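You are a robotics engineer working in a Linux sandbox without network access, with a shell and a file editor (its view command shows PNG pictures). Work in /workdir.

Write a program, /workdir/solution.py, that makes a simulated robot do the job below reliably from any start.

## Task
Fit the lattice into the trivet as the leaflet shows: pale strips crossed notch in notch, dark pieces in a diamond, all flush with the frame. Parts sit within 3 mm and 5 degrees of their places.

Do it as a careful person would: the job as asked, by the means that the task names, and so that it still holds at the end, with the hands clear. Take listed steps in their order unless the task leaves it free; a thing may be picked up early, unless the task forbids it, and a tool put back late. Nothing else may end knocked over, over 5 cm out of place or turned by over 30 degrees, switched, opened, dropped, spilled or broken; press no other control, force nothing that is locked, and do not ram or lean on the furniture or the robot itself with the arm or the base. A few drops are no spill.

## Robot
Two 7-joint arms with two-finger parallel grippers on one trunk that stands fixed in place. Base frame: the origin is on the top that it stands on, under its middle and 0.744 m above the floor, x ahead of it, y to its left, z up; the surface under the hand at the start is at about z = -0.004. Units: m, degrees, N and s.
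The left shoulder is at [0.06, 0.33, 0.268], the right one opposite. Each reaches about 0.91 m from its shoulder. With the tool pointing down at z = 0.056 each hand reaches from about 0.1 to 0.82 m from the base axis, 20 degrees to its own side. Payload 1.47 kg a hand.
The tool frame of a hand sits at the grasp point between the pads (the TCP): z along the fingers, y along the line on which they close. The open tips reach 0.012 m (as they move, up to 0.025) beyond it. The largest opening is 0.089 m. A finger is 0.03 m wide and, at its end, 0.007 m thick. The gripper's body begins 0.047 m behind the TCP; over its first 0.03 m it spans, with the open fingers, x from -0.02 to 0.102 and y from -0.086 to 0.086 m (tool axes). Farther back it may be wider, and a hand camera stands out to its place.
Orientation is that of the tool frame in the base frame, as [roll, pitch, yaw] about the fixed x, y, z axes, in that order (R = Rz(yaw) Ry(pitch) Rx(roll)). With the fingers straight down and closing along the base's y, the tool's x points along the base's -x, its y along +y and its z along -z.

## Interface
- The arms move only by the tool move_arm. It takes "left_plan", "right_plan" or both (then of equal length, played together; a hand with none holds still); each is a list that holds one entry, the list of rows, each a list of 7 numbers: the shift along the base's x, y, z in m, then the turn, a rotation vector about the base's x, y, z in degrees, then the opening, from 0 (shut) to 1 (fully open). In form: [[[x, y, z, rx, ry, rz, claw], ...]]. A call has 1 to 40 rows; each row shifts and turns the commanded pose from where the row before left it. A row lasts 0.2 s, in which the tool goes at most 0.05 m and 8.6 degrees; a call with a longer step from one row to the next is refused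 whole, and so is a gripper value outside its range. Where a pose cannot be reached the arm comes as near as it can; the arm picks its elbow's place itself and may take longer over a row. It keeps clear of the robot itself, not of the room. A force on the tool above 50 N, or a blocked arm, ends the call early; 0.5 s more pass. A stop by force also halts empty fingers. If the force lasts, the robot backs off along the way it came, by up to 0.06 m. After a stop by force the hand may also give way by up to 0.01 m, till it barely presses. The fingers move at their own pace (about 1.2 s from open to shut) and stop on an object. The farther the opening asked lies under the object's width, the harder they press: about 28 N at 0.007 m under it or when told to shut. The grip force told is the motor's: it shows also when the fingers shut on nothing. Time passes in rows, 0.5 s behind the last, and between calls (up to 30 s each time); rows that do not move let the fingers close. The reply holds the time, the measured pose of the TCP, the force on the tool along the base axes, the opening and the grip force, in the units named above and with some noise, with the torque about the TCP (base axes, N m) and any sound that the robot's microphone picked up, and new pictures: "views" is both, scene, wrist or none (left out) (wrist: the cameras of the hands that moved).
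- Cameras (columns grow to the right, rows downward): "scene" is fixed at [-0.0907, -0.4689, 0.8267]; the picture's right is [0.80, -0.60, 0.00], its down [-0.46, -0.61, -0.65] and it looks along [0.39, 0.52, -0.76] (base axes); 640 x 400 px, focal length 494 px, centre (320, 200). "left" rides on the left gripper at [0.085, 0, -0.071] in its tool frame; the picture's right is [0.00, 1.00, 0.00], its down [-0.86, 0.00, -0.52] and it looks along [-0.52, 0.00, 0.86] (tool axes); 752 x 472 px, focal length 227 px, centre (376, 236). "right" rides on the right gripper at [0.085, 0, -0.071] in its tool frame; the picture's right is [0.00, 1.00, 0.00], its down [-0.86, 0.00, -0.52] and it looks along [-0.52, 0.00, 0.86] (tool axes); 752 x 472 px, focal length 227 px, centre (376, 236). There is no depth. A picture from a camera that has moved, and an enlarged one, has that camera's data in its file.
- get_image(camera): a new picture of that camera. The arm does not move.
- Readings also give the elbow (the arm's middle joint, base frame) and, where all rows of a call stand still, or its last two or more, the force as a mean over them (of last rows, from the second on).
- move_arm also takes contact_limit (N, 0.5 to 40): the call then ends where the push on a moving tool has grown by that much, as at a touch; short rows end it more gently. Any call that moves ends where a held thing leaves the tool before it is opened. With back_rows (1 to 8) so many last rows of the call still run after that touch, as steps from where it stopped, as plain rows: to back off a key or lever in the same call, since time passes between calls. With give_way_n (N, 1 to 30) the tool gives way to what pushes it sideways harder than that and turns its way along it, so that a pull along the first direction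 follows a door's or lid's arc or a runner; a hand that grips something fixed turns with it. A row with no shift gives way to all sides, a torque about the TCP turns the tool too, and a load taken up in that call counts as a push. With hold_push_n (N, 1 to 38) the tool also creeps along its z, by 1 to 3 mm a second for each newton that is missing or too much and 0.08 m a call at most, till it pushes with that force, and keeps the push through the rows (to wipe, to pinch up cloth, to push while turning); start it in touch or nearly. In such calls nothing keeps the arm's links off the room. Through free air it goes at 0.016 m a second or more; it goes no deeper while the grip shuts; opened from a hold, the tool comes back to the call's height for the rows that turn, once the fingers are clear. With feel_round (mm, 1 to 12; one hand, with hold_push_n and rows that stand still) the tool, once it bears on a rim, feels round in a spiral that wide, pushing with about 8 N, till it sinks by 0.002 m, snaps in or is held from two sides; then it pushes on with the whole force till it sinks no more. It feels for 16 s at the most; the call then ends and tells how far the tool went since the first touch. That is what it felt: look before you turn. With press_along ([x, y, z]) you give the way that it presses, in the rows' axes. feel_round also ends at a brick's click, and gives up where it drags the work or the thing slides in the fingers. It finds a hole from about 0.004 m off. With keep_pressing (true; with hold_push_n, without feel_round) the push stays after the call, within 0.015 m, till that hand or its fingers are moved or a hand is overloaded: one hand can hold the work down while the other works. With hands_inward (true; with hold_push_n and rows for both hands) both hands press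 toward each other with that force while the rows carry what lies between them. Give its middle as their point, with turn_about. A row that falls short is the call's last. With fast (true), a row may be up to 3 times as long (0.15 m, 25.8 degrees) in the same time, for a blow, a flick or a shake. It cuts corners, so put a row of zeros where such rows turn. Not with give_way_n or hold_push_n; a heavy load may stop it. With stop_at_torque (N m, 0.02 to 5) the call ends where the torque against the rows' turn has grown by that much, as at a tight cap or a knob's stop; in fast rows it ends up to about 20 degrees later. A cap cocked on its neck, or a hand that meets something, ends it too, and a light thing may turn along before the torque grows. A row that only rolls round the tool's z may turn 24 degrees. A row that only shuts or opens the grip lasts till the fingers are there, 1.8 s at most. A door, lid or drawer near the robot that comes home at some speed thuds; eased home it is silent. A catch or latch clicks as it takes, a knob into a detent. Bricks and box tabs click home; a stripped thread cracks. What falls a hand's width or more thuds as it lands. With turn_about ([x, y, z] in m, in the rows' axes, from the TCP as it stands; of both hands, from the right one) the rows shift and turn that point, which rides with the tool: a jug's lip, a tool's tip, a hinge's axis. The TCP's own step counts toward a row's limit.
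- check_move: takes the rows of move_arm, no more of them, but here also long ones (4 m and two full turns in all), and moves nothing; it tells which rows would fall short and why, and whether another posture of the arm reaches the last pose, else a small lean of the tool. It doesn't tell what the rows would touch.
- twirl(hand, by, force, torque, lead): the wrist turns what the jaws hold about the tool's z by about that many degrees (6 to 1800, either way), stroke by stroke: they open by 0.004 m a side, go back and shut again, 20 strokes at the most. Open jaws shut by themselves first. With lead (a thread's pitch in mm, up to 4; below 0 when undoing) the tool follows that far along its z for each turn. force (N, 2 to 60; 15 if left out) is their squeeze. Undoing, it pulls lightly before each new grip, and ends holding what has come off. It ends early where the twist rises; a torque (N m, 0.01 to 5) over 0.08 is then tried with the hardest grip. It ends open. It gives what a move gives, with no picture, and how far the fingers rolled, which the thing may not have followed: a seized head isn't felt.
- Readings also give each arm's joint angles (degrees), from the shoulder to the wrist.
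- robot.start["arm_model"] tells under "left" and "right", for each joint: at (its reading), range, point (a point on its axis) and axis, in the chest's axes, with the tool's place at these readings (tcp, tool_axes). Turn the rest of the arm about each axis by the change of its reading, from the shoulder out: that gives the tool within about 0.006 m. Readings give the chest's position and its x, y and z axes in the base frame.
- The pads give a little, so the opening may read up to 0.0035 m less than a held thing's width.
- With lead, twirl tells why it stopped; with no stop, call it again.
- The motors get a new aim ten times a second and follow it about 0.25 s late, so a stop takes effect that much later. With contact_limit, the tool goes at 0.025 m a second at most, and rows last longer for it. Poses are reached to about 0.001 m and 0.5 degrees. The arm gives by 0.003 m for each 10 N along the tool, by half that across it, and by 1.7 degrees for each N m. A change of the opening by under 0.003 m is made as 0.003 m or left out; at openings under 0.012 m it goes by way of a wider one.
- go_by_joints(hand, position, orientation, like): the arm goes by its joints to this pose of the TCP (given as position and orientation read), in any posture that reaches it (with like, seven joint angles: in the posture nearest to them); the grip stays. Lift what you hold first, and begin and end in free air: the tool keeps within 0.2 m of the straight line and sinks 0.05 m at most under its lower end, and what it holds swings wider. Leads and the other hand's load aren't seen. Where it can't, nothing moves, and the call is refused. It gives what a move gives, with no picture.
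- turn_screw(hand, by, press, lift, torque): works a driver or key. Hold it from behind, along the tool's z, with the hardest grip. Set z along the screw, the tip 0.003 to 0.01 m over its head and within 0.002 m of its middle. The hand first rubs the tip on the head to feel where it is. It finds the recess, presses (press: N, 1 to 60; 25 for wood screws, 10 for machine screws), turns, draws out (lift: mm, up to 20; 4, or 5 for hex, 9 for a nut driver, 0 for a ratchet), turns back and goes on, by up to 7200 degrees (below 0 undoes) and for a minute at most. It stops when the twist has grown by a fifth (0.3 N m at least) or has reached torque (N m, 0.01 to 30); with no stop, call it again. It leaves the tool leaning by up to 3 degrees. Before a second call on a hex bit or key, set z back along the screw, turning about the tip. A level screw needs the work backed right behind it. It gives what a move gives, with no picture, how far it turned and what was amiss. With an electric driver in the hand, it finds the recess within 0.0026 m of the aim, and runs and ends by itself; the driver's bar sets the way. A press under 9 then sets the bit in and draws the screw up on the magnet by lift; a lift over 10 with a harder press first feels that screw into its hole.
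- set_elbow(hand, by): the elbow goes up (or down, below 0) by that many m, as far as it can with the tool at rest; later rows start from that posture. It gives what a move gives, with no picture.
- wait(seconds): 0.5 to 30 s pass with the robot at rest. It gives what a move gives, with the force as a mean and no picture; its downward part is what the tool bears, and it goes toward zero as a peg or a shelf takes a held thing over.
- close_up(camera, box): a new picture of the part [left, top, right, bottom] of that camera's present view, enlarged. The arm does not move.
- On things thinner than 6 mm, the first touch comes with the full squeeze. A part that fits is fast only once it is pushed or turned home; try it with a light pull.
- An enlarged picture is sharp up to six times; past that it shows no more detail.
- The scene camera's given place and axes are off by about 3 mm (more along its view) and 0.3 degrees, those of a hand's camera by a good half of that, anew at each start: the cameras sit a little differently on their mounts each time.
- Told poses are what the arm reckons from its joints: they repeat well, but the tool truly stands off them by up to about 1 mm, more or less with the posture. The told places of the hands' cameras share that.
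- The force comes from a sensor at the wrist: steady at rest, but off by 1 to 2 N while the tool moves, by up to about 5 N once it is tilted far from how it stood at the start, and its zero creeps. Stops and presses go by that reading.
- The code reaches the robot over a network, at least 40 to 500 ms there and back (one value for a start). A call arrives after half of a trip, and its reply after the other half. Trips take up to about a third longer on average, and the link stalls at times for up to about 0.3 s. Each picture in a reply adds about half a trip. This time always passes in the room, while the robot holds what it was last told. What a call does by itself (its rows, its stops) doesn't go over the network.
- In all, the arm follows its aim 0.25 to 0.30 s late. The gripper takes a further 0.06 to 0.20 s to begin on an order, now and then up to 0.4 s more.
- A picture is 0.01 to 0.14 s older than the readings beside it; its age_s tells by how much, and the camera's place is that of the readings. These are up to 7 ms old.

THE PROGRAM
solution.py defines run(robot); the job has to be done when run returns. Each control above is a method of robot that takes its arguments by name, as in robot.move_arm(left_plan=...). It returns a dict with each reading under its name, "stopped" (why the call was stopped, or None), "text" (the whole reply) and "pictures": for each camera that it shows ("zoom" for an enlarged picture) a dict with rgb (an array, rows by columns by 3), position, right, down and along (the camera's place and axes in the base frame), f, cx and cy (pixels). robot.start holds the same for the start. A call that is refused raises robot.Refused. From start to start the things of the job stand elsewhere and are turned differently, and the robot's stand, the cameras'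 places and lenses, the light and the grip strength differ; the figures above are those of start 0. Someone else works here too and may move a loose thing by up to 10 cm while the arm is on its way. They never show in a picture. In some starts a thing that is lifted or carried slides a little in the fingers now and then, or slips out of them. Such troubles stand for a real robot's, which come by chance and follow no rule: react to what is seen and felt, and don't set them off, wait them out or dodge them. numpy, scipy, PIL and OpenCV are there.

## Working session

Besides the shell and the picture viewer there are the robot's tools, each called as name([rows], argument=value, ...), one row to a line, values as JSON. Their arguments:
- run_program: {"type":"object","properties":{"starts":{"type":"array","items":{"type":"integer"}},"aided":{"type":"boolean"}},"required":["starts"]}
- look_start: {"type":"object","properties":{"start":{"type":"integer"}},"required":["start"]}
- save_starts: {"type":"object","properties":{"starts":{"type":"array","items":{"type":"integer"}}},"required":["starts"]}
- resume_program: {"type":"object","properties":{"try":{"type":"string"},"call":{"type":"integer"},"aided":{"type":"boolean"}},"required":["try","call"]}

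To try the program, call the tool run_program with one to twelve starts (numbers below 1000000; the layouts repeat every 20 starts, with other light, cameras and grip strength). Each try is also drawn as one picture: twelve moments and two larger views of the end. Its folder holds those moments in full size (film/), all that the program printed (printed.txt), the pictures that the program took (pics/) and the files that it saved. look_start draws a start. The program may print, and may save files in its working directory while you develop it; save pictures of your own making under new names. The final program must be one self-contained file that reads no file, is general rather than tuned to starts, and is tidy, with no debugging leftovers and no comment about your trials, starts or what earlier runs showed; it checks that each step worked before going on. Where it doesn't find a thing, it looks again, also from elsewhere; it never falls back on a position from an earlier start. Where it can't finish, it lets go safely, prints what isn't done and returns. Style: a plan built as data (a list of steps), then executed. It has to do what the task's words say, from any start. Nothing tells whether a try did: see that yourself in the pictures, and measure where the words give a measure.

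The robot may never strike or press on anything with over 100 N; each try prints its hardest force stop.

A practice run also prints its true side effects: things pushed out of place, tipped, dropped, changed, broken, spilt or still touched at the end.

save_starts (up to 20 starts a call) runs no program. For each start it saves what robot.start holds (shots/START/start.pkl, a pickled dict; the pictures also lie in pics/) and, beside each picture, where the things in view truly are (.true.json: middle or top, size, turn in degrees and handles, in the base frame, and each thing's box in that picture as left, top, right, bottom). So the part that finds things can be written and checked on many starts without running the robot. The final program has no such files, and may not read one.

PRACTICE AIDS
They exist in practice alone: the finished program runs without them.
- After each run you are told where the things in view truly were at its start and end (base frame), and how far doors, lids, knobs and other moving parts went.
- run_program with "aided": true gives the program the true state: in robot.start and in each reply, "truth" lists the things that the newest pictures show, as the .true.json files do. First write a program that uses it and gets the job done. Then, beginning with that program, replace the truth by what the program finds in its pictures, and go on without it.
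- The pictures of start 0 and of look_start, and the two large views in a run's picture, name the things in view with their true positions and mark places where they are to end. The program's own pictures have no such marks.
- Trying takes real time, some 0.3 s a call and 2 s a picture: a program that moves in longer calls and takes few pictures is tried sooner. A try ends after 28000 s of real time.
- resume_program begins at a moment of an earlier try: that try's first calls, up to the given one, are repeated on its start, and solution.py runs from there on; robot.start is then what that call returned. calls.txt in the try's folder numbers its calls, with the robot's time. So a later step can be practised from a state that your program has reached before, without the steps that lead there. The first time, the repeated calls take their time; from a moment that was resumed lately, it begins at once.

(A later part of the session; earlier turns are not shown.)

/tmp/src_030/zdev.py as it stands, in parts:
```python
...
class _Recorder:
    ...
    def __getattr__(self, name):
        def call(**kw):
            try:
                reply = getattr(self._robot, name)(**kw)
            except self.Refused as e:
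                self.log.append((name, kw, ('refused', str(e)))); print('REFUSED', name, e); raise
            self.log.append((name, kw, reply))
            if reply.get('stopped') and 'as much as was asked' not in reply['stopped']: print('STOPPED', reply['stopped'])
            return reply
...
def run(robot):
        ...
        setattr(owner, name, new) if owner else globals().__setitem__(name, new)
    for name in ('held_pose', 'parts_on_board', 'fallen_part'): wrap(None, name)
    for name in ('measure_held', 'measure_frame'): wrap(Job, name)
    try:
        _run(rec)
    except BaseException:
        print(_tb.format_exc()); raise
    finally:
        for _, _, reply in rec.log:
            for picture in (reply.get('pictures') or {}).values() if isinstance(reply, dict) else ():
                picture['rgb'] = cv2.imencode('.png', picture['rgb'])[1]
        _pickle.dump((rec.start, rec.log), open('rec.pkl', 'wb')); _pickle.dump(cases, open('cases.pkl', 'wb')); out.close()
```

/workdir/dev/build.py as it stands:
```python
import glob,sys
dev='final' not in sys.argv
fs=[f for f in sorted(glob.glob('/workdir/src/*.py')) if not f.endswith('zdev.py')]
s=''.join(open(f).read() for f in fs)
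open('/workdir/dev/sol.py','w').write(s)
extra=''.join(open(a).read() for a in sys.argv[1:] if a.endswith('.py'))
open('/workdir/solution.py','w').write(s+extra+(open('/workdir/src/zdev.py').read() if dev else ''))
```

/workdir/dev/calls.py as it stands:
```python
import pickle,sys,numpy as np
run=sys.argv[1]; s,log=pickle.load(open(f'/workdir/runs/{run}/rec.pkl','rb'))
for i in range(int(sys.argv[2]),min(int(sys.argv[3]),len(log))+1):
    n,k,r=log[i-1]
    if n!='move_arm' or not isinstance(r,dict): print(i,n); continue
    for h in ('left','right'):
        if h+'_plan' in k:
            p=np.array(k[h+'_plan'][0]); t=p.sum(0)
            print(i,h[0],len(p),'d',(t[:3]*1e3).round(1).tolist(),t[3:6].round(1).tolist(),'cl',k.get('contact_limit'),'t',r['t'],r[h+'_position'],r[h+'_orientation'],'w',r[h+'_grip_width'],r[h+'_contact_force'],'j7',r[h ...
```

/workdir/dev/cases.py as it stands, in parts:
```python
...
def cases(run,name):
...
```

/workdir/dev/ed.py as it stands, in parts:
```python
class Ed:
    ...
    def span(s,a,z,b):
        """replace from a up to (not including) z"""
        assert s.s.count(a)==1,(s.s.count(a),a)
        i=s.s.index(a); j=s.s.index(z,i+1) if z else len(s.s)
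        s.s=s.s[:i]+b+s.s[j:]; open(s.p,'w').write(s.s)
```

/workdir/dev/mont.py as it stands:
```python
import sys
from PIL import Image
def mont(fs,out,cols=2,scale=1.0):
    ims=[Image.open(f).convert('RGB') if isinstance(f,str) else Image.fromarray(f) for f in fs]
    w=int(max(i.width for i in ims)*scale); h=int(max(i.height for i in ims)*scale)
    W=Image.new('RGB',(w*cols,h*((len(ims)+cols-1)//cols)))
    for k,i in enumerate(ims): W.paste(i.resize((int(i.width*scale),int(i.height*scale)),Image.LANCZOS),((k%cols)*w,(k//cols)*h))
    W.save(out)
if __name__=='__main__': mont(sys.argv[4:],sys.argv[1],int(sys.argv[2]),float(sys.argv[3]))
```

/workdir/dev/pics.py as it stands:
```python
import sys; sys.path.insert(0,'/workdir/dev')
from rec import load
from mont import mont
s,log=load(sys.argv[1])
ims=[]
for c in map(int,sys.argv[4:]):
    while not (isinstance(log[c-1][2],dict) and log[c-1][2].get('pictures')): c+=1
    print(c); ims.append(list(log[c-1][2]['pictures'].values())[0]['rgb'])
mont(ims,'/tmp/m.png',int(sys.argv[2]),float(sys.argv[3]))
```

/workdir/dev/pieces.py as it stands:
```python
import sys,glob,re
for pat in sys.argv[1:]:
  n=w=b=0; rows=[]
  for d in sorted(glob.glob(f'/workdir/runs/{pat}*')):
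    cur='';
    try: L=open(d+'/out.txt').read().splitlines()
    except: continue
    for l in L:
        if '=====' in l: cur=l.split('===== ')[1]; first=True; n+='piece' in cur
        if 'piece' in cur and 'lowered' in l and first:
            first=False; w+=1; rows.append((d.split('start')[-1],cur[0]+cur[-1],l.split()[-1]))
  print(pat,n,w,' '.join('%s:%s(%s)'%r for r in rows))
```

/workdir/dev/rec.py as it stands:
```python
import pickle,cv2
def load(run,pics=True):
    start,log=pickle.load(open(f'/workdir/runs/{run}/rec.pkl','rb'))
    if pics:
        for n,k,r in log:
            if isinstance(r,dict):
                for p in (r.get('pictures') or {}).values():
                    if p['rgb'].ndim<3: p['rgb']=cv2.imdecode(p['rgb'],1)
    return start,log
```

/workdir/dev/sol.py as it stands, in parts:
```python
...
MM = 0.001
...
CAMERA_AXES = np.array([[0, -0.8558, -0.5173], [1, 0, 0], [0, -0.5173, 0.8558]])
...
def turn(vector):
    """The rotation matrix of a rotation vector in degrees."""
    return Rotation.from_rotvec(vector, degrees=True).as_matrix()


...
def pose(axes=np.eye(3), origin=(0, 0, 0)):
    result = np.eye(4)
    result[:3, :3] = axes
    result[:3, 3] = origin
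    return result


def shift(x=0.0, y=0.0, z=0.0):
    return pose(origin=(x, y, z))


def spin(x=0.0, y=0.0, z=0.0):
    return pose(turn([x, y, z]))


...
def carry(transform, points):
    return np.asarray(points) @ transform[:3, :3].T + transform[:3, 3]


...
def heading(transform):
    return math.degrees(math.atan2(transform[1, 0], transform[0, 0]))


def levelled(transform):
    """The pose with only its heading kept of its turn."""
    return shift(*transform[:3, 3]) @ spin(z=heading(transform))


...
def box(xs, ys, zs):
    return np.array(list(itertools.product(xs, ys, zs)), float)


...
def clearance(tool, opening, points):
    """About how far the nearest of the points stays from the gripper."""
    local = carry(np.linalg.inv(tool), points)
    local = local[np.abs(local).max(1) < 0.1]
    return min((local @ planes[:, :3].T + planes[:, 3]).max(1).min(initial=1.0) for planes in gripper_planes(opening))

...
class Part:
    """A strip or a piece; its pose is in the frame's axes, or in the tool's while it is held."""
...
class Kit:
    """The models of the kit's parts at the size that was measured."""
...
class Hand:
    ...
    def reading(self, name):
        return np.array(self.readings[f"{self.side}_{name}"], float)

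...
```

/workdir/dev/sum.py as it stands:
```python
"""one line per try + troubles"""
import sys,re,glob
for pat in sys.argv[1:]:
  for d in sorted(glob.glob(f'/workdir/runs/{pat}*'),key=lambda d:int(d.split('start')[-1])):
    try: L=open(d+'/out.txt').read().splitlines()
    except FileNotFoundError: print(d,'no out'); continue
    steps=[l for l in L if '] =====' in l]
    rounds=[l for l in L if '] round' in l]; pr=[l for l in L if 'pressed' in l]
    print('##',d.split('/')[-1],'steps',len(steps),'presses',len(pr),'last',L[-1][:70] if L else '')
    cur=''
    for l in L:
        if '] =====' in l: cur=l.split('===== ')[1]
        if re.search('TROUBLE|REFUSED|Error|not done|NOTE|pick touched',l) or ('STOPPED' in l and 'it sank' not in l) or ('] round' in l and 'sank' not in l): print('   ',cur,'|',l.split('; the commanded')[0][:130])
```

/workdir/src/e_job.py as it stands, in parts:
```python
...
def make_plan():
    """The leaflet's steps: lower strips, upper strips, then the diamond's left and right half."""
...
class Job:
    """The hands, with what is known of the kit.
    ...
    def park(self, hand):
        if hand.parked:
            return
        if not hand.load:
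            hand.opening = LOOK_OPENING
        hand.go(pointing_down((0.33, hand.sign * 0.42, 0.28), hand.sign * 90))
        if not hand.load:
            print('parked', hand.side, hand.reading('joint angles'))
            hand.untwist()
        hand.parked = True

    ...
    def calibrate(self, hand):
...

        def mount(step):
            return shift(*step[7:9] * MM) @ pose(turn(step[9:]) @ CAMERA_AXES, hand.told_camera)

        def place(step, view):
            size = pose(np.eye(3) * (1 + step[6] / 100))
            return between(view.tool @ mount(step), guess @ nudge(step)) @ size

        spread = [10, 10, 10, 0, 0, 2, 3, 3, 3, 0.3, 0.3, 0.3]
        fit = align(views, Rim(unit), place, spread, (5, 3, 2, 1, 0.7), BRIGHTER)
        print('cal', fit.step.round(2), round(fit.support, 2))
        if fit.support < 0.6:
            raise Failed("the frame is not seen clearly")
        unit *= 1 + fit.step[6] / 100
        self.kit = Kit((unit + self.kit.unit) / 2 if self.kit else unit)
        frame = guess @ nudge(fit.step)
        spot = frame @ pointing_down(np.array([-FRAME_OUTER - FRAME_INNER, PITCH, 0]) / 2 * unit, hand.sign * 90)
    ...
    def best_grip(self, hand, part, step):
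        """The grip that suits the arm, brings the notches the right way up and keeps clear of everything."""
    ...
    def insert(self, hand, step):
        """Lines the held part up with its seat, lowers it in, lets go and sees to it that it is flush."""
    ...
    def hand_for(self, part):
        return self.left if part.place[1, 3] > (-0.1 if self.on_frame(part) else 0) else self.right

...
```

View /tmp/m.png

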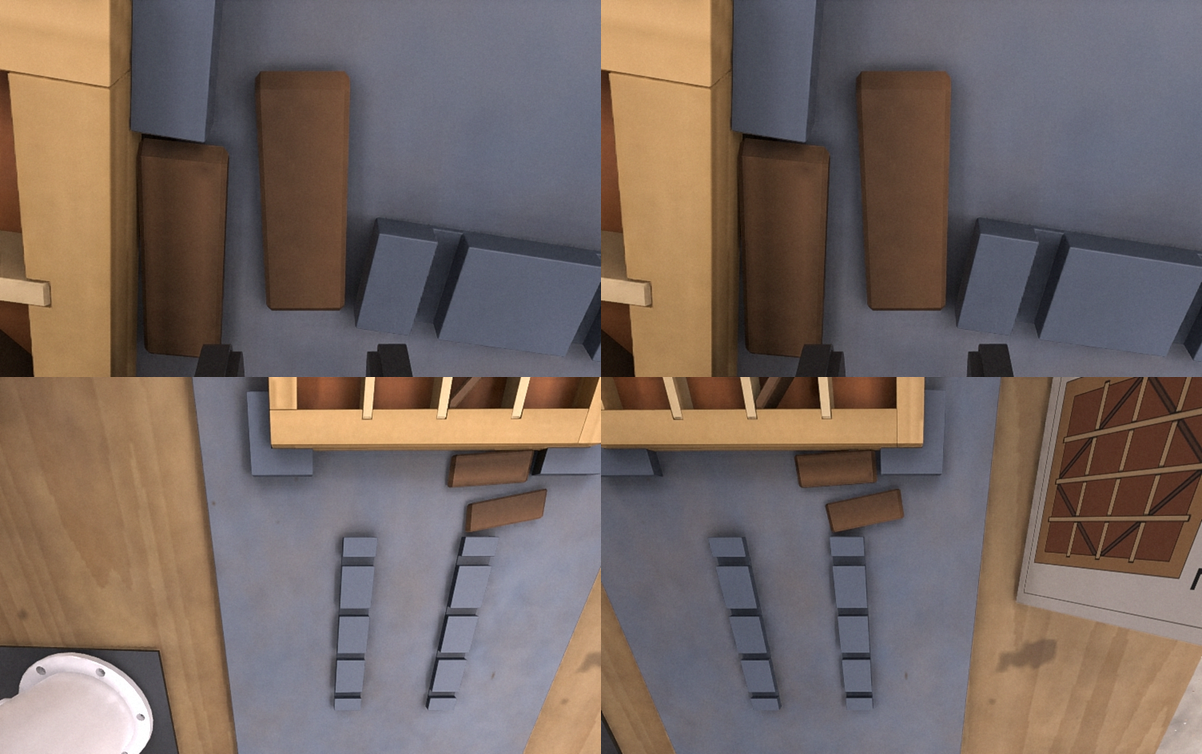

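```bash
cd /workdir && grep -h "passed its limit" runs/*/out.txt | cut -c1-260 | sort | uniq -c | head -8; python3 - <<'EOF'
import sys; sys.path.insert(0,'/workdir/dev')
from rec import load
s,log=load('032_start51')
print(log[719][2]['text'].split('chest axes')[1][60:700])
for c in (715,719,720,774,775,829,830):
    r=log[c-1][2]; print(c,r['t'],r['left_position'],r['left_joint angles'],r['left_elbow'],'|',r['right_position'],r['right_joint angles'],r['right_elbow'],r['right_contact_force'])
EOF
python3 dev/pics.py 032_start51 3 0.55 712 767 822
```

```text
      1 [1] 0 56.7 row 12 (left hand): the force on the tool passed its limit at 50 N (the readings are from after the
      1 [1] STOPPED stopped in row 12 (left hand): the force on the tool passed its limit at 50 N (the readings are from after the stop); the commanded pose is now the measured one
      1 [241] STOPPED stopped in row 14 (left hand): the force on the tool passed its limit at 50 N (the readings are from after the stop); the commanded pose is now the measured one
      1 [285] STOPPED stopped in row 1 (right hand): the force on the tool passed its limit at 50 N (the readings are from after the stop); the commanded pose is now the measured one
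      1 [7] 2 56.6 [0.9 0.6 2.1] [0.03 0.12 0.01] stopped in row 1 (left hand): the force on the tool passed its limit at 50 N (the readings are from after the stop); the commanded pose is now the measured one 0.0
      1 [7] STOPPED stopped in row 1 (left hand): the force on the tool passed its limit at 50 N (the readings are from after the stop); the commanded pose is now the measured one
      1 [81] STOPPED stopped in row 12 (left hand): the force on the tool passed its limit at 50 N (the readings are from after the stop); the commanded pose is now the measured one
      1 [834] STOPPED stopped in row 15 (left hand): the force on the tool passed its limit at 50 N (the readings are from after the stop); the commanded pose is now the measured one
d in row 4 (left hand): the force on the tool changed by as much as was asked (hand on the other arm); the commanded pose now lies on the row's line, as far along as the tool got
715 1351.7 [0.3299, 0.42, 0.2798] [29.3, -48.8, -33.8, 140.3, -24.9, 84.1, -81.6] [-0.093, 0.449, 0.494] | [0.3735, -0.1929, 0.1065] [37.7, -13.2, -14.5, 152.7, -4.9, 40.3, 22.4] [0.0539, -0.3511, 0.5649] [0.9, 0.7, -0.3]
719 1400.4 [0.3726, -0.159, 0.1134] [32.6, 19.9, 25.4, 122.7, 90.8, 13.8, -28.0] [0.169, 0.233, 0.527] | [0.3472, -0.2101, 0.0978] [58.3, -20.6, -62.9, 159.6, 40.0, 43.8, -39.5] [0.0569, -0.4233, 0.551] [1.7, 1.5, 0.1]
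720 1422.4 [0.373, -0.1631, 0.1096] [32.9, 21.0, 25.5, 121.8, 91.4, 13.3, -28.7] [0.173, 0.23, 0.5248] | [0.3479, -0.2115, 0.0972] [58.6, -20.3, -63.3, 159.4, 40.2, 43.9, -39.8] [0.059, -0.422, 0.5509] [1.8, 0.8, -0.4]
774 1621.9 [0.3719, -0.1589, 0.1144] [0.4, 33.5, 63.1, 125.3, 70.2, -4.5, -18.7] [0.2411, 0.282, 0.4991] | [0.3469, -0.2103, 0.0978] [68.4, -35.3, -76.7, 161.6, 17.3, 36.3, -22.7] [0.049, -0.4971, 0.5139] [1.2, 0.9, 0.7]
775 1623.8 [0.3722, -0.1632, 0.1095] [1.2, 35.4, 63.0, 124.4, 69.9, -6.0, -19.2] [0.2481, 0.2791, 0.4928] | [0.3472, -0.2118, 0.097] [68.3, -35.3, -76.9, 161.5, 17.3, 36.4, -22.8] [0.049, -0.4971, 0.5139] [1.5, 0.6, 0.3]
829 1749.5 [0.3742, -0.1591, 0.114] [-65.7, -38.1, 112.4, 124.5, 107.5, 49.5, -19.7] [0.023, 0.131, 0.4861] | [0.3467, -0.2101, 0.0978] [70.6, -44.6, -82.8, 162.1, -0.1, 34.8, -10.1] [0.042, -0.5369, 0.4812] [1.3, 1.2, 0.7]
830 1751.5 [0.3743, -0.1731, 0.0997] [-68.0, -41.3, 115.3, 122.1, 110.4, 50.3, -19.8] [0.025, 0.117, 0.4729] | [0.3468, -0.2101, 0.0979] [70.6, -44.6, -82.8, 162.1, -0.1, 34.8, -10.1] [0.042, -0.5369, 0.4812] [1.1, 1.2, 0.6]
712
767
822
```

View /tmp/m.png

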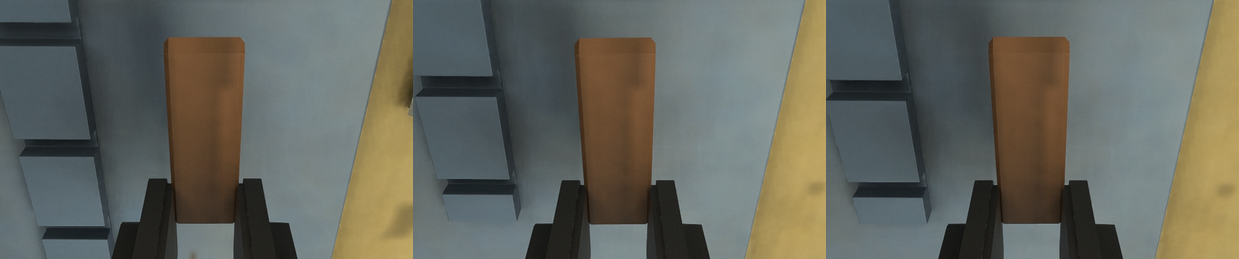

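```bash
cd /workdir && python3 - <<'EOF'
import pickle,glob,numpy as np
for d in sorted(glob.glob('runs/03[12]_*')):
    try: c=pickle.load(open(d+'/cases.pkl','rb'))
    except Exception: continue
    h=c[-1][4]; L,R=h['left'][0],h['right'][0]
    p=np.array([0,-.22,0,1]); hd=lambda T:np.degrees(np.arctan2(T[1,0],T[0,0]))
    print(d[-11:],'centre',((L-R)[:3,3]*1e3).round(1),'spot',((L-R)@p*1e3)[:3].round(1),'yaw',round(hd(L),2),round(hd(R),2))
EOF
```

```text
031_start42 centre [0.  0.  0.1] spot [1.  0.1 0.1] yaw 2.21 1.97
031_start44 centre [-0.8 -0.5 -0.4] spot [-1.  -0.5 -0.4] yaw 6.16 6.22
031_start45 centre [-0.1  1.   1.2] spot [-1.5  1.   1.2] yaw 2.48 2.87
031_start47 centre [-1.3  1.8 -0.3] spot [-1.4  1.8 -0.3] yaw -2.69 -2.66
031_start48 centre [ 0.3 -0.9  0. ] spot [ 3.7 -1.3  0. ] yaw -6.15 -7.03
032_start42 centre [ 0.1 -0.2  0. ] spot [ 1.8 -0.2  0. ] yaw 2.34 1.92
032_start49 centre [ 0.4 -0.4  0.1] spot [ 0.5 -0.4  0.1] yaw -1.85 -1.88
032_start50 centre [0.7 0.5 0.1] spot [0.6 0.5 0.1] yaw 6.97 7.01
032_start51 centre [-0.1  0.3  0.2] spot [-3.5  0.1  0.2] yaw 3.88 4.77
032_start52 centre [ 0.6  0.1 -0.1] spot [ 0.1  0.1 -0.1] yaw -5.75 -5.64
032_start53 centre [ 0.4 -0.  -0.1] spot [ 5.6  0.4 -0.1] yaw 5.15 3.77
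032_start55 centre [ 0.2 -0.7  0.2] spot [-1.4 -0.8  0.2] yaw 2.83 3.25
032_start56 centre [ 0.1 -0.7  0. ] spot [ 1.6 -0.6  0. ] yaw 6.22 5.84
032_start57 centre [-0.6  0.2  0. ] spot [1.6 0.3 0. ] yaw 1.03 0.47
```

```bash
cd /workdir && cat > dev/yaws.py <<'EOF'
import glob,re,numpy as np,sys
num=lambda s:[float(x) for x in re.findall(r'-?\d+\.\d*(?:e[-+]\d+)?',s)]
for pat in sys.argv[1:]:
  for d in sorted(glob.glob(f'/workdir/runs/{pat}*')):
    try: T=open(d+'/out.txt').read().replace('\n ',' ')
    except: continue
    L=T.splitlines(); cal=[num(l) for l in L if '] cal ' in l][:2]
    if len(cal)<2: continue
    hs,hp,cur,w=[],[],'',0
    for l in L:
        if '=====' in l: cur=l; first=True
        if '] held' in l and first: (hs if 'strip' in cur else hp).append(num(l)[:6]); first=False
        if 'lowered' in l and 'piece' in cur: w+=1
    if not hp: continue
    print(d[-11:],'R mount',np.array(cal[0][9:12]),'held',np.median(hp,0)[[0,1,5]].round(2),'| L',np.array(cal[1][9:12]),'held',np.median(hs,0)[[0,1,5]].round(2),w)
EOF
python3 dev/yaws.py 023 031 032
```

```text
023_start22 R mount [ 0.06 -0.07 -0.19] held [0.19 0.23 0.03] | L [ 0.16 -0.25  0.31] held [0.44 0.16 0.24] 17
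023_start27 R mount [-0.11 -0.    0.03] held [-0.34  0.01  0.06] | L [-0.1  -0.05 -0.02] held [ 0.15 -0.22  0.04] 1
023_start28 R mount [ 0.02  0.15 -0.24] held [ 0.34 -0.03  0.06] | L [ 0.09 -0.31  0.02] held [ 0.5   0.16 -0.04] 1
023_start29 R mount [-0.06  0.15 -0.68] held [ 0.08 -0.02 -0.38] | L [-0.22  0.01  0.42] held [-0.31 -0.17  0.48] 1
023_start30 R mount [ 0.02  0.08 -0.6 ] held [-0.24  0.33 -0.19] | L [-0.25 -0.06 -0.11] held [-0.06  0.02 -0.15] 0
023_start31 R mount [-0.22 -0.27 -0.16] held [ 0.94 -0.03 -0.06] | L [-0.03  0.01 -0.08] held [ 0.61 -0.01 -0.09] 1
023_start33 R mount [ 0.02 -0.05 -0.33] held [ 0.08  0.02 -0.1 ] | L [-0.16  0.18 -0.12] held [-0.21 -0.06 -0.21] 1
023_start34 R mount [-0.05 -0.01  0.03] held [ 0.14 -0.17  0.06] | L [ 0.03  0.08 -0.38] held [ 0.3  -0.16 -0.32] 1
023_start35 R mount [ 0.14 -0.02 -0.1 ] held [ 0.02 -0.19 -0.15] | L [ 0.15 -0.02  0.27] held [0.14 0.19 0.24] 0
023_start37 R mount [-0.13 -0.24 -0.26] held [ 0.51 -0.08 -0.16] | L [-0.07  0.1  -0.01] held [ 0.46 -0.1  -0.1 ] 4
023_start38 R mount [-0.07  0.15 -0.11] held [-0.34  0.02 -0.18] | L [ 0.05 -0.09  0.05] held [-0.12 -0.12  0.21] 2
023_start39 R mount [0.08 0.04 0.27] held [-0.27  0.17  0.14] | L [-0.03  0.03  0.14] held [0.16 0.21 0.11] 2
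031_start44 R mount [ 0.03  0.01 -0.15] held [ 0.02 -0.57 -0.07] | L [0.26 0.33 0.33] held [0.12 0.07 0.2 ] 2
031_start45 R mount [-0.26  0.17 -0.21] held [ 0.   -0.26 -0.09] | L [0.05 0.05 0.12] held [ 0.12 -0.18  0.19] 5
031_start47 R mount [-0.07 -0.05  0.14] held [ 0.02 -0.06  0.08] | L [ 0.04 -0.04  0.3 ] held [0.38 0.9  0.24] 0
031_start48 R mount [ 0.07 -0.05 -0.13] held [-0.02  0.    0.1 ] | L [-0.26 -0.25 -0.67] held [ 0.23 -0.34 -0.6 ] 1
032_start42 R mount [-0.06  0.07  0.17] held [-0.06  0.4   0.  ] | L [-0.09  0.02 -0.24] held [-0.52 -0.23 -0.19] 1
032_start49 R mount [0.01 0.01 0.19] held [-0.    0.11  0.02] | L [-0.09 -0.03  0.03] held [ 0.26  0.22 -0.04] 0
032_start50 R mount [ 0.01  0.1  -0.58] held [ 0.   -0.34 -0.39] | L [ 0.01  0.07 -0.53] held [ 0.08  0.1  -0.38] 2
032_start51 R mount [ 0.16  0.18 -0.45] held [-0.06 -0.02 -0.35] | L [0.05 0.13 0.05] held [-0.46  0.17  0.15] 1
032_start52 R mount [0.08 0.06 0.  ] held [-0.02  0.07  0.06] | L [ 0.08 -0.09 -0.05] held [-0.07  0.33  0.12] 1
032_start53 R mount [-0.01  0.01  1.44] held [-0.04  0.22  0.44] | L [ 0.05 -0.01 -0.16] held [ 0.12 -0.08 -0.04] 0
032_start55 R mount [-0.04 -0.1  -0.37] held [ 0.02  0.02 -0.26] | L [ 0.02 -0.01 -0.  ] held [ 0.06 -0.18 -0.18] 2
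032_start56 R mount [-0.13 -0.13 -0.03] held [ 0.   -0.56  0.06] | L [-0.2  -0.02 -0.19] held [ 0.05 -0.22 -0.21] 1
032_start57 R mount [ 0.08 -0.06  0.3 ] held [ 0.02 -0.12  0.3 ] | L [-0.14 -0.04  0.08] held [ 0.02  0.18 -0.06] 1
032_start58 R mount [-0.11 -0.11 -0.58] held [ 0.01 -0.32 -0.24] | L [0.13 0.2  0.05] held [ 0.13 -0.26  0.04] 1
032_start59 R mount [ 0.1   0.33 -0.21] held [-0.03  0.38 -0.1 ] | L [ 0.19 -0.19  0.28] held [-0.05  0.49  0.16] 0
```

```bash
cd /workdir && cat > /tmp/edit3.py <<'EOF'
import sys; sys.path.insert(0,'/workdir/dev')
from ed import Ed
e=Ed('e_job.py')
e("pose(turn(step[9:]) @ CAMERA_AXES","pose(turn([*step[9:], 0]) @ CAMERA_AXES")
e("[10, 10, 10, 0, 0, 2, 3, 3, 3, 0.3, 0.3, 0.3]","[10, 10, 10, 0, 0, 2, 3, 3, 3, 0.3, 0.3]")
e("            print('parked', hand.side, hand.reading('joint angles'))\n","")
z=Ed('zdev.py')
z("            self.log.append((name, kw, reply))\n","""            self.log.append((name, kw, {**reply, 'pictures': {k: {**p, 'rgb': cv2.imencode('.jpg', p['rgb'], [1, 97])[1]} for k, p in (reply.get('pictures') or {}).items()}}))
""")
z.span("        for _, _, reply in rec.log:","        _pickle.dump((rec.start","")
EOF
python3 /tmp/edit3.py && python3 dev/build.py && python3 dev/lint.py
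cat > dev/t_hemmed.py <<'EOF'
import sys; sys.path.insert(0,'/workdir/dev')
from sol import *
import sol,pickle,types
start=pickle.load(open('/workdir/shots/0/start.pkl','rb'))
job=Job(types.SimpleNamespace(start=start),make_plan()); job.kit=kit=Kit(MM)
for h in (job.left,job.right): h.frame=shift(.35,0,.03)
rng=np.random.default_rng(0); tree=KDTree(kit.walls[:,:2]); n=0; bad=[]
while n<int(sys.argv[1]):
    place=shift(rng.uniform(-.14,.14),rng.uniform(-.39,-.11),kit.board+.003)@spin(z=rng.uniform(0,180))@spin(x=90)
    p=Part('piece',place); pts=carry(place,box(np.linspace(-.0295,.0295,15),(0,),np.linspace(-.0096,.0096,5)))
    if tree.query(pts[:,:2])[0].min()<.0025: continue
    n+=1; job.parts=[p]; g=job.best_grip(job.right,p,job.plan[8])
    room=min(clearance(levelled(place)@g.tool,o,kit.walls) for o in (g.opening,g.width))
    if room<0.0003: bad.append(place); print((place[:2,3]*1e3).round(),round(heading(place)),round(room*1e3,1),end=' | ')
print('\n',len(bad),n); pickle.dump(bad,open('/tmp/bad.pkl','wb'))
EOF
time python3 dev/t_hemmed.py 400
```

```text
[ -66. -149.] 49 -0.5 | [   8. -151.] 32 0.3 | [  -2. -202.] 67 -0.5 | [  33. -128.] 11 -1.7 | [  -1. -297.] 63 -0.5 | [  12. -206.] 65 -0.1 | [ 101. -177.] 63 -0.1 | [ -43. -141.] 165 -0.5 | [ -41. -338.] 8 0.1 | [  10. -298.] 55 -0.5 | 
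 10 400
real	0m7.012s
user	0m7.068s
sys	0m0.058s
```

```bash
cd /workdir && cat > dev/x_turn.py <<'EOF'

_choose = Job.choose
def _turn_choose(self, step):
    everything = self.parts
    if step.name == 'lower strip 1' and not self.__dict__.get('_n', 0) >= 3:
        self._n = self.__dict__.get('_n', 0) + 1
        self.parts = [p for p in everything if p.kind == 'piece' or p.place[2, 2] < 0.8 or p.place[1, 3] < 0]
        part, _ = _choose(self, step); self.parts = everything
        return part, self.best_grip(self.hand_for(part), part, step)
    return _choose(self, step)
Job.choose = _turn_choose
EOF
python3 dev/build.py dev/x_turn.py
```

```text
(no output)
```

run_program(starts=[46,54,58,59])

```text
start 46: the program ran to its end; ended at 1231 s after 769 calls; force stops 0; side effects: none; picture: runs/033_start46/film.png
truly, at the start (base frame, m): notched strip middle [0.399, 0.17, 0.02], turned -5.0 degrees; notched strip middle [0.408, 0.267, 0.02], turned -5.0 degrees; notched strip middle [0.402, 0.203, 0.02], turned -5.0 degrees; notched strip middle [0.411, 0.3, 0.02], turned -5.0 degrees; notched strip middle [0.405, 0.235, 0.02], turned -5.0 degrees; notched strip middle [0.414, 0.332, 0.02], turned -5.0 degrees; pointed piece middle [0.384, -0.158, 0.018], turned -147.0 degrees; pointed piece middle [0.3, -0.146, 0.018], turned 176.0 degrees; pointed piece middle [0.314, -0.329, 0.018], turned -175.0 degrees; pointed piece middle [0.314, -0.292, 0.02], turned -5.0 degrees; pointed piece middle [0.492, -0.145, 0.018], turned 168.0 degrees; pointed piece middle [0.375, -0.212, 0.018], turned -165.0 degrees; pointed piece middle [0.452, -0.265, 0.018], turned 113.0 degrees; pointed piece middle [0.317, -0.374, 0.018], turned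 65.0 degrees; lattice frame middle [0.384, 0.004, 0.02], turned -95.0 degrees; blue jig board middle [0.384, 0.004, 0.008], turned -95.0 degrees
truly, at the end (base frame, m): notched strip middle [0.432, 0.0, 0.023], turned -95.0 degrees; notched strip middle [0.384, 0.005, 0.023], turned -5.0 degrees; notched strip middle [0.385, 0.004, 0.023], turned -95.0 degrees; notched strip middle [0.389, 0.052, 0.023], turned 175.0 degrees; notched strip middle [0.337, 0.009, 0.023], turned -95.0 degrees; notched strip middle [0.38, -0.043, 0.023], turned -5.0 degrees; pointed piece middle [0.458, 0.022, 0.023], turned -50.0 degrees; pointed piece middle [0.415, 0.073, 0.023], turned -51.0 degrees; pointed piece middle [0.402, -0.069, 0.023], turned -140.0 degrees; pointed piece middle [0.367, 0.078, 0.023], turned 40.0 degrees; pointed piece middle [0.355, -0.065, 0.023], turned 130.0 degrees; pointed piece middle [0.311, -0.012, 0.023], turned 130.0 degrees; pointed piece middle [0.315, 0.035, 0.023], turned -141.0 degrees; pointed piece middle [0.454, -0.026, 0.023], turned 40.0 degrees

start 54: the program ran to its end; ended at 1021 s after 562 calls; force stops 1, the hardest at 51 N; side effects: none; picture: runs/033_start54/film.png
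truly, at the start (base frame, m): notched strip middle [0.345, 0.247, 0.021], turned 0.0 degrees; notched strip middle [0.344, 0.349, 0.021], turned 0.0 degrees; notched strip middle [0.345, 0.281, 0.021], turned 0.0 degrees; notched strip middle [0.344, 0.383, 0.021], turned 0.0 degrees; notched strip middle [0.344, 0.315, 0.021], turned 0.0 degrees; notched strip middle [0.344, 0.417, 0.021], turned 0.0 degrees; pointed piece middle [0.346, -0.065, 0.019], turned 27.0 degrees; pointed piece middle [0.451, -0.081, 0.019], turned 18.0 degrees; pointed piece middle [0.341, -0.276, 0.019], turned -130.0 degrees; pointed piece middle [0.304, -0.244, 0.021], turned 0.0 degrees; pointed piece middle [0.403, -0.118, 0.021], turned 0.0 degrees; pointed piece middle [0.403, -0.16, 0.021], turned 0.0 degrees; pointed piece middle [0.438, -0.311, 0.019], turned 54.0 degrees; pointed piece middle [0.29, -0.281, 0.019], turned -60.0 degrees; lattice frame middle [0.346, 0.072, 0.021], turned -90.0 degrees; blue jig board middle [0.346, 0.072, 0.009], turned -90.0 degrees
truly, at the end (base frame, m): notched strip middle [0.347, 0.071, 0.024], turned -90.0 degrees; notched strip middle [0.397, 0.072, 0.024], turned -90.0 degrees; notched strip middle [0.297, 0.071, 0.024], turned -90.0 degrees; notched strip middle [0.347, 0.021, 0.024], turned 0.0 degrees; notched strip middle [0.346, 0.122, 0.024], turned 0.0 degrees; notched strip middle [0.347, 0.071, 0.024], turned 1.0 degrees; pointed piece middle [0.272, 0.045, 0.024], turned 136.0 degrees; pointed piece middle [0.422, 0.097, 0.024], turned 135.0 degrees; pointed piece middle [0.422, 0.047, 0.024], turned -135.0 degrees; pointed piece middle [0.272, 0.096, 0.024], turned 46.0 degrees; pointed piece middle [0.371, 0.147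, 0.024], turned 136.0 degrees; pointed piece middle [0.321, 0.146, 0.024], turned 45.0 degrees; pointed piece middle [0.323, -0.004, 0.024], turned 136.0 degrees; pointed piece middle [0.372, -0.004, 0.024], turned 45.0 degrees; lattice frame middle [0.347, 0.071, 0.021], turned -90.0 degrees; veneer press platen middle [0.429, -0.838, 0.189], slid to 0.0 (shut 0.0, open 0.05)
truly, parts that move: veneer press platen slides from 0 (shut) to 50 (open) mm: 0 at the start, 0 to 0 on the way, 0 at the end

start 58: the program ran to its end; ended at 948 s after 559 calls; force stops 1, the hardest at 50 N; side effects: none; picture: runs/033_start58/film.png
truly, at the start (base frame, m): notched strip middle [0.326, 0.19, 0.02], turned 1.0 degrees; notched strip middle [0.324, 0.288, 0.02], turned 1.0 degrees; notched strip middle [0.325, 0.223, 0.02], turned 1.0 degrees; notched strip middle [0.323, 0.321, 0.02], turned 1.0 degrees; notched strip middle [0.324, 0.255, 0.02], turned 1.0 degrees; notched strip middle [0.323, 0.354, 0.02], turned 1.0 degrees; pointed piece middle [0.433, -0.134, 0.018], turned -100.0 degrees; pointed piece middle [0.375, -0.12, 0.018], turned 171.0 degrees; pointed piece middle [0.326, -0.359, 0.018], turned -171.0 degrees; pointed piece middle [0.466, -0.302, 0.018], turned 92.0 degrees; pointed piece middle [0.385, -0.161, 0.02], turned 1.0 degrees; pointed piece middle [0.386, -0.202, 0.02], turned 1.0 degrees; pointed piece middle [0.299, -0.328, 0.018], turned -11.0 degrees; pointed piece middle [0.41, -0.352, 0.018], turned -122.0 degrees; lattice frame middle [0.329, 0.021, 0.021], turned -89.0 degrees; blue jig board middle [0.329, 0.021, 0.009], turned -89.0 degrees
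truly, at the end (base frame, m): notched strip middle [0.33, 0.02, 0.023], turned -89.0 degrees; notched strip middle [0.378, 0.021, 0.023], turned -89.0 degrees; notched strip middle [0.281, 0.02, 0.023], turned -89.0 degrees; notched strip middle [0.33, -0.028, 0.023], turned 1.0 degrees; notched strip middle [0.328, 0.069, 0.023], turned 1.0 degrees; notched strip middle [0.329, 0.02, 0.023], turned 1.0 degrees; pointed piece middle [0.304, 0.092, 0.023], turned -134.0 degrees; pointed piece middle [0.401, 0.046, 0.023], turned -43.0 degrees; pointed piece middle [0.355, -0.051, 0.023], turned -134.0 degrees; pointed piece middle [0.307, -0.052, 0.023], turned 136.0 degrees; pointed piece middle [0.352, 0.093, 0.023], turned 136.0 degrees; pointed piece middle [0.256, 0.043, 0.023], turned 47.0 degrees; pointed piece middle [0.402, -0.002, 0.023], turned 46.0 degrees; pointed piece middle [0.257, -0.005, 0.023], turned -44.0 degrees

start 59: the program ran to its end; ended at 1169 s after 718 calls; force stops 0; side effects: none; picture: runs/033_start59/film.png
truly, at the start (base frame, m): notched strip middle [0.305, 0.093, 0.013], turned 1.0 degrees; notched strip middle [0.304, 0.189, 0.013], turned 1.0 degrees; notched strip middle [0.304, 0.125, 0.013], turned 1.0 degrees; notched strip middle [0.303, 0.221, 0.013], turned 1.0 degrees; notched strip middle [0.304, 0.157, 0.013], turned 1.0 degrees; notched strip middle [0.303, 0.253, 0.013], turned 1.0 degrees; pointed piece middle [0.341, -0.239, 0.011], turned 93.0 degrees; pointed piece middle [0.285, -0.261, 0.011], turned 90.0 degrees; pointed piece middle [0.431, -0.406, 0.011], turned 121.0 degrees; pointed piece middle [0.304, -0.429, 0.011], turned 46.0 degrees; pointed piece middle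 [0.443, -0.241, 0.011], turned -171.0 degrees; pointed piece middle [0.394, -0.24, 0.011], turned 90.0 degrees; pointed piece middle [0.43, -0.325, 0.011], turned -45.0 degrees; pointed piece middle [0.37, -0.43, 0.011], turned 106.0 degrees; lattice trivet leaflet middle [0.595, -0.069, 0.123], turned -89.0 degrees; lattice frame middle [0.307, -0.072, 0.013], turned -89.0 degrees
truly, at the end (base frame, m): notched strip middle [0.307, -0.072, 0.016], turned -89.0 degrees; notched strip middle [0.354, -0.071, 0.016], turned 91.0 degrees; notched strip middle [0.26, -0.072, 0.016], turned -89.0 degrees; notched strip middle [0.308, -0.119, 0.016], turned 1.0 degrees; notched strip middle [0.307, -0.025, 0.016], turned 1.0 degrees; notched strip middle [0.307, -0.072, 0.016], turned 1.0 degrees; pointed piece middle [0.377, -0.048, 0.016], turned -44.0 degrees; pointed piece middle [0.33, -0.001, 0.016], turned 135.0 degrees; pointed piece middle [0.237, -0.049, 0.016], turned -134.0 degrees; pointed piece middle [0.378, -0.095, 0.016], turned 46.0 degrees; pointed piece middle [0.285, -0.143, 0.016], turned 135.0 degrees; pointed piece middle [0.331, -0.142, 0.016], turned 46.0 degrees; pointed piece middle [0.283, -0.002, 0.016], turned 45.0 degrees; pointed piece middle [0.237, -0.097, 0.016], turned 136.0 degrees; lattice frame middle [0.307, -0.072, 0.013], turned -89.0 degrees; blue jig board middle [0.307, -0.072, 0.002], turned -89.0 degrees
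```

```bash
cd /workdir; python3 dev/sum.py 033 | grep -v "pick touched -\?[01]\." | cut -c1-140; python3 dev/yaws.py 033; python3 dev/pieces.py 033
```

```text
## 033_start46 steps 14 presses 8 last [767] pressed [0.1]
    lower strip 1 | [65] NOTE turn over
    lower strip 1 | [69] TROUBLE the left hand did not get where it should
    lower strip 1 | [111] NOTE turn over
    lower strip 1 | [147] NOTE fetch [  0.   0.  22. 180.  -0.   0.] 0.0291 38.1
    upper strip 3 | [316] pick touched 6.1
    upper strip 3 | [316] TROUBLE the fingers met something on the way down
    upper strip 3 | [356] NOTE handover
    left piece 3 | [475] STOPPED stopped in row 9 (right hand): the held thing left the tool
    left piece 3 | [475] TROUBLE the part slipped out of the fingers
    left piece 3 | [513] NOTE fallen piece [-17. -65.  -4.] [-93. -27.  57.] 2.04
    left piece 3 | [513] NOTE fetch [ 20.  -0.  31.  -0. 180.   0.] 0.0294 45.5
    right piece 3 | [640] TROUBLE the part slipped out of the fingers
    right piece 3 | [641] STOPPED stopped in row 1 (right hand): the held thing left the tool
    right piece 4 | [700] NOTE handover
## 033_start54 steps 14 presses 8 last [560] pressed [-0.4]
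    lower strip 1 | [64] NOTE turn over
    lower strip 1 | [112] NOTE handover
    upper strip 3 | [282] NOTE turn over
    upper strip 3 | [328] NOTE handover
    right piece 2 | [518] STOPPED stopped in row 14 (right hand): the force on the tool passed its limit at 51 N (the readings are from afte
## 033_start58 steps 14 presses 8 last [557] pressed [-0.1]
    lower strip 1 | [65] NOTE turn over
    lower strip 1 | [114] NOTE handover
    upper strip 3 | [282] NOTE turn over
    upper strip 3 | [329] NOTE handover
    left piece 4 | [476] STOPPED stopped in row 15 (right hand): the force on the tool passed its limit at 50 N (the readings are from after
## 033_start59 steps 14 presses 8 last [716] pressed [-0.4]
    lower strip 1 | [64] NOTE turn over
    lower strip 1 | [113] NOTE handover
    upper strip 3 | [282] NOTE turn over
    upper strip 3 | [329] NOTE handover
    right piece 1 | [491] STOPPED stopped in row 11 (right hand): the held thing left the tool
    right piece 1 | [491] TROUBLE the part slipped out of the fingers
    right piece 4 | [592] NOTE handover
    right piece 4 | [600] TROUBLE the hands met
    right piece 4 | [649] NOTE handover
033_start46 R mount [-0.02  0.02  0.96] held [ 0.07 -0.19 -0.01] | L [ 0.17 -0.05  0.93] held [ 0.51 -0.18 -0.02] 1
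033_start54 R mount [-0.06 -0.09  0.95] held [ 0.02 -0.49 -0.02] | L [-0.05 -0.07  0.95] held [ 0.31 -0.37 -0.02] 3
033_start58 R mount [-0.03 -0.08  0.95] held [-0.01 -0.1  -0.06] | L [0.17 0.17 0.97] held [ 0.29 -0.15  0.02] 1
033_start59 R mount [0.07 0.23 0.97] held [-0.    0.18  0.01] | L [ 0.23 -0.16  0.97] held [-0.06  0.42 -0.04] 1
033 32 6 46:l3(-0.6) 54:l2(-0.5) 54:l4(-1.1) 54:r3(-0.7) 58:r1(-0.4) 59:l1(-0.5)
```

```bash
cd /workdir; python3 dev/calls.py 033_start46 66 71 | cut -c1-220; echo; python3 dev/calls.py 033_start59 594 600 | cut -c1-220; python3 - <<'EOF'
import sys,numpy as np; sys.path.insert(0,'/workdir/dev')
from rec import load
s,log=load('033_start46'); r=log[68][2]; print(r['left_joint angles'], r['text'].split('chest axes')[1][55:500])
for run in ('033_start59','033_start54','033_start58','033_start46'):
    s,log=load(run)
    for i,(n,kw,r) in enumerate(log):
        if kw.get('contact_limit')==4:
            p=log[i-1][2]
            print(run,i+1,'before',((np.array(p['left_position'])-p['right_position'])*1e3).round(1),'after',((np.array(r['left_position'])-r['right_position'])*1e3).round(1),r['left_orientation'],r['right_orientation'],(r['stopped'] or '')[:120])
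EOF
```

```text
66 l 1 d [0.0, -0.0, 23.2] [0.0, 0.0, 0.0] cl None t 105.4 [0.4078, 0.2683, 0.0966] [179.9, 0.0, -5.4] w 0.0056 [-0.2, 0.2, -0.3] j7 6.7  
67 l 18 d [74.2, -10.9, 13.0] [19.9, -32.2, -86.0] cl None t 110.4 [0.4828, 0.256, 0.1111] [-150.1, -0.7, -95.3] w 0.0056 [0.4, -0.8, 2.3] j7 -46.7  
68 l 2 d [51.9, -4.5, -0.2] [0.1, -0.0, -0.0] cl None t 111.4 [0.5374, 0.2543, 0.1141] [-149.3, -0.4, -95.0] w 0.0056 [1.8, 0.0, 4.3] j7 -56.5  
69 l 1 d [-3.3, -2.1, -4.1] [0.2, 0.7, -0.3] cl None t 112.2 [0.5312, 0.2489, 0.105] [-151.1, -0.3, -95.6] w 0.0056 [0.3, -2.0, 0.3] j7 -59.1  
70 l 6 d [-19.2, 2.1, 35.0] [0.0, 0.0, 0.0] cl None t 114.8 [0.5112, 0.2514, 0.1405] [-150.8, -0.2, -95.6] w 0.0056 [0.4, -0.8, 2.0] j7 -73.6  
71 l 6 d [34.7, 0.1, -26.5] [2.7, 28.8, 0.3] cl None t 116.7 [0.5453, 0.2521, 0.1138] [-179.7, -0.4, -95.1] w 0.0056 [-0.1, 0.1, 0.0] j7 -86.8  

594 r 1 d [-22.6, -0.2, -0.1] [0.0, -0.0, -0.0] cl None t 948.8 [0.3842, -0.2899, 0.0903] [179.9, -0.1, -20.8] w 0.0191 [-0.3, 0.1, 0.0] j7 26.1  
595 r 3 d [-75.0, -2.1, 9.6] [0.0, 0.0, 21.3] cl None t 949.9 [0.3085, -0.292, 0.0999] [-179.8, 0.0, 0.4] w 0.0191 [0.2, -0.2, 0.2] j7 6.2  
596 r 8 d [28.3, -12.9, -11.6] [45.0, 0.4, 0.0] cl None t 952.1 [0.3373, -0.3049, 0.0879] [-135.1, 0.1, 0.3] w 0.0191 [-0.3, -0.3, 0.2] j7 -54.4  
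597 l 18 d [-23.0, -541.3, -95.7] [-0.1, -0.0, 90.6] cl None t 956.5 [0.3082, -0.1213, 0.1833] [-179.8, 0.3, 0.6] w 0.0203 [0.3, 0.5, -0.8] j7 71.8  
598 l 9 d [-4.4, -110.2, -49.3] [-45.1, 2.6, 6.8] cl None t 958.9 [0.3032, -0.2311, 0.1349] [135.3, 5.9, 5.6] w 0.0203 [0.5, 0.4, -1.3] j7 65.0  
599 l 2 d [0.1, -28.4, -28.3] [-0.0, -0.1, 0.0] cl None t 959.9 [0.3038, -0.2591, 0.1064] [135.3, 5.9, 5.6] w 0.0203 [0.5, 0.4, -1.2] j7 64.2  
600 l 6 d [-0.1, -14.3, -14.1] [-0.0, -0.1, 0.0] cl 4 t 961.4 [0.3047, -0.2653, 0.1008] [135.3, 5.9, 5.6] w 0.0203 [-0.1, 0.2, -1.5] j7 64.0 stopped in row 5 (left hand): the force on the tool changed by as much 
[4.8, 4.0, -0.2, 148.3, -31.7, -1.5, -59.1] 1.0]]
033_start59 121 before [-42.5  48.  -17.9] after [-42.2  34.5  -3.6] [135.1, 0.0, 0.5] [-135.1, -0.3, 0.7] 
033_start59 336 before [-43.   49.2 -16.3] after [-43.3  35.   -2.4] [135.1, -0.3, 0.6] [-134.4, -0.1, 0.7] 
033_start59 600 before [-33.2  45.7  18.5] after [-32.2  40.3  13.1] [135.3, 5.9, 5.6] [-135.2, 0.1, 0.3] stopped in row 5 (left hand): the force on the tool changed by as much as was asked (hand on the other arm); the command
033_start59 657 before [33.3 50.2 13.8] after [33.6 36.1  0.4] [134.9, 0.5, 0.7] [-134.7, 0.0, 0.4] 
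033_start54 120 before [-42.6  47.5 -15.3] after [-42.2  33.9  -1.9] [135.0, -0.2, 0.4] [-135.3, -0.4, 0.6] 
033_start54 335 before [-42.3  46.4 -15.3] after [-42.1  32.6  -1.6] [134.9, 0.0, 0.7] [-135.1, -0.2, 0.7] 
033_start58 122 before [-43.7  46.4 -17.3] after [-42.1  32.5  -3.2] [134.9, -0.1, 1.3] [-135.3, -0.1, 1.6] 
033_start58 336 before [-44.3  46.7 -15.5] after [-42.5  33.3  -1.8] [135.0, 0.1, 1.0] [-134.9, 0.2, 0.9] 
033_start46 363 before [-38.9  51.9 -15.2] after [-40.4  38.5  -1.4] [134.9, -0.1, -5.1] [-135.3, 0.0, -5.2] 
033_start46 707 before [-30.   51.9 -15.7] after [-31.6  37.6  -1.9] [134.7, -0.2, -5.2] [-135.3, 0.0, -5.6] 
```

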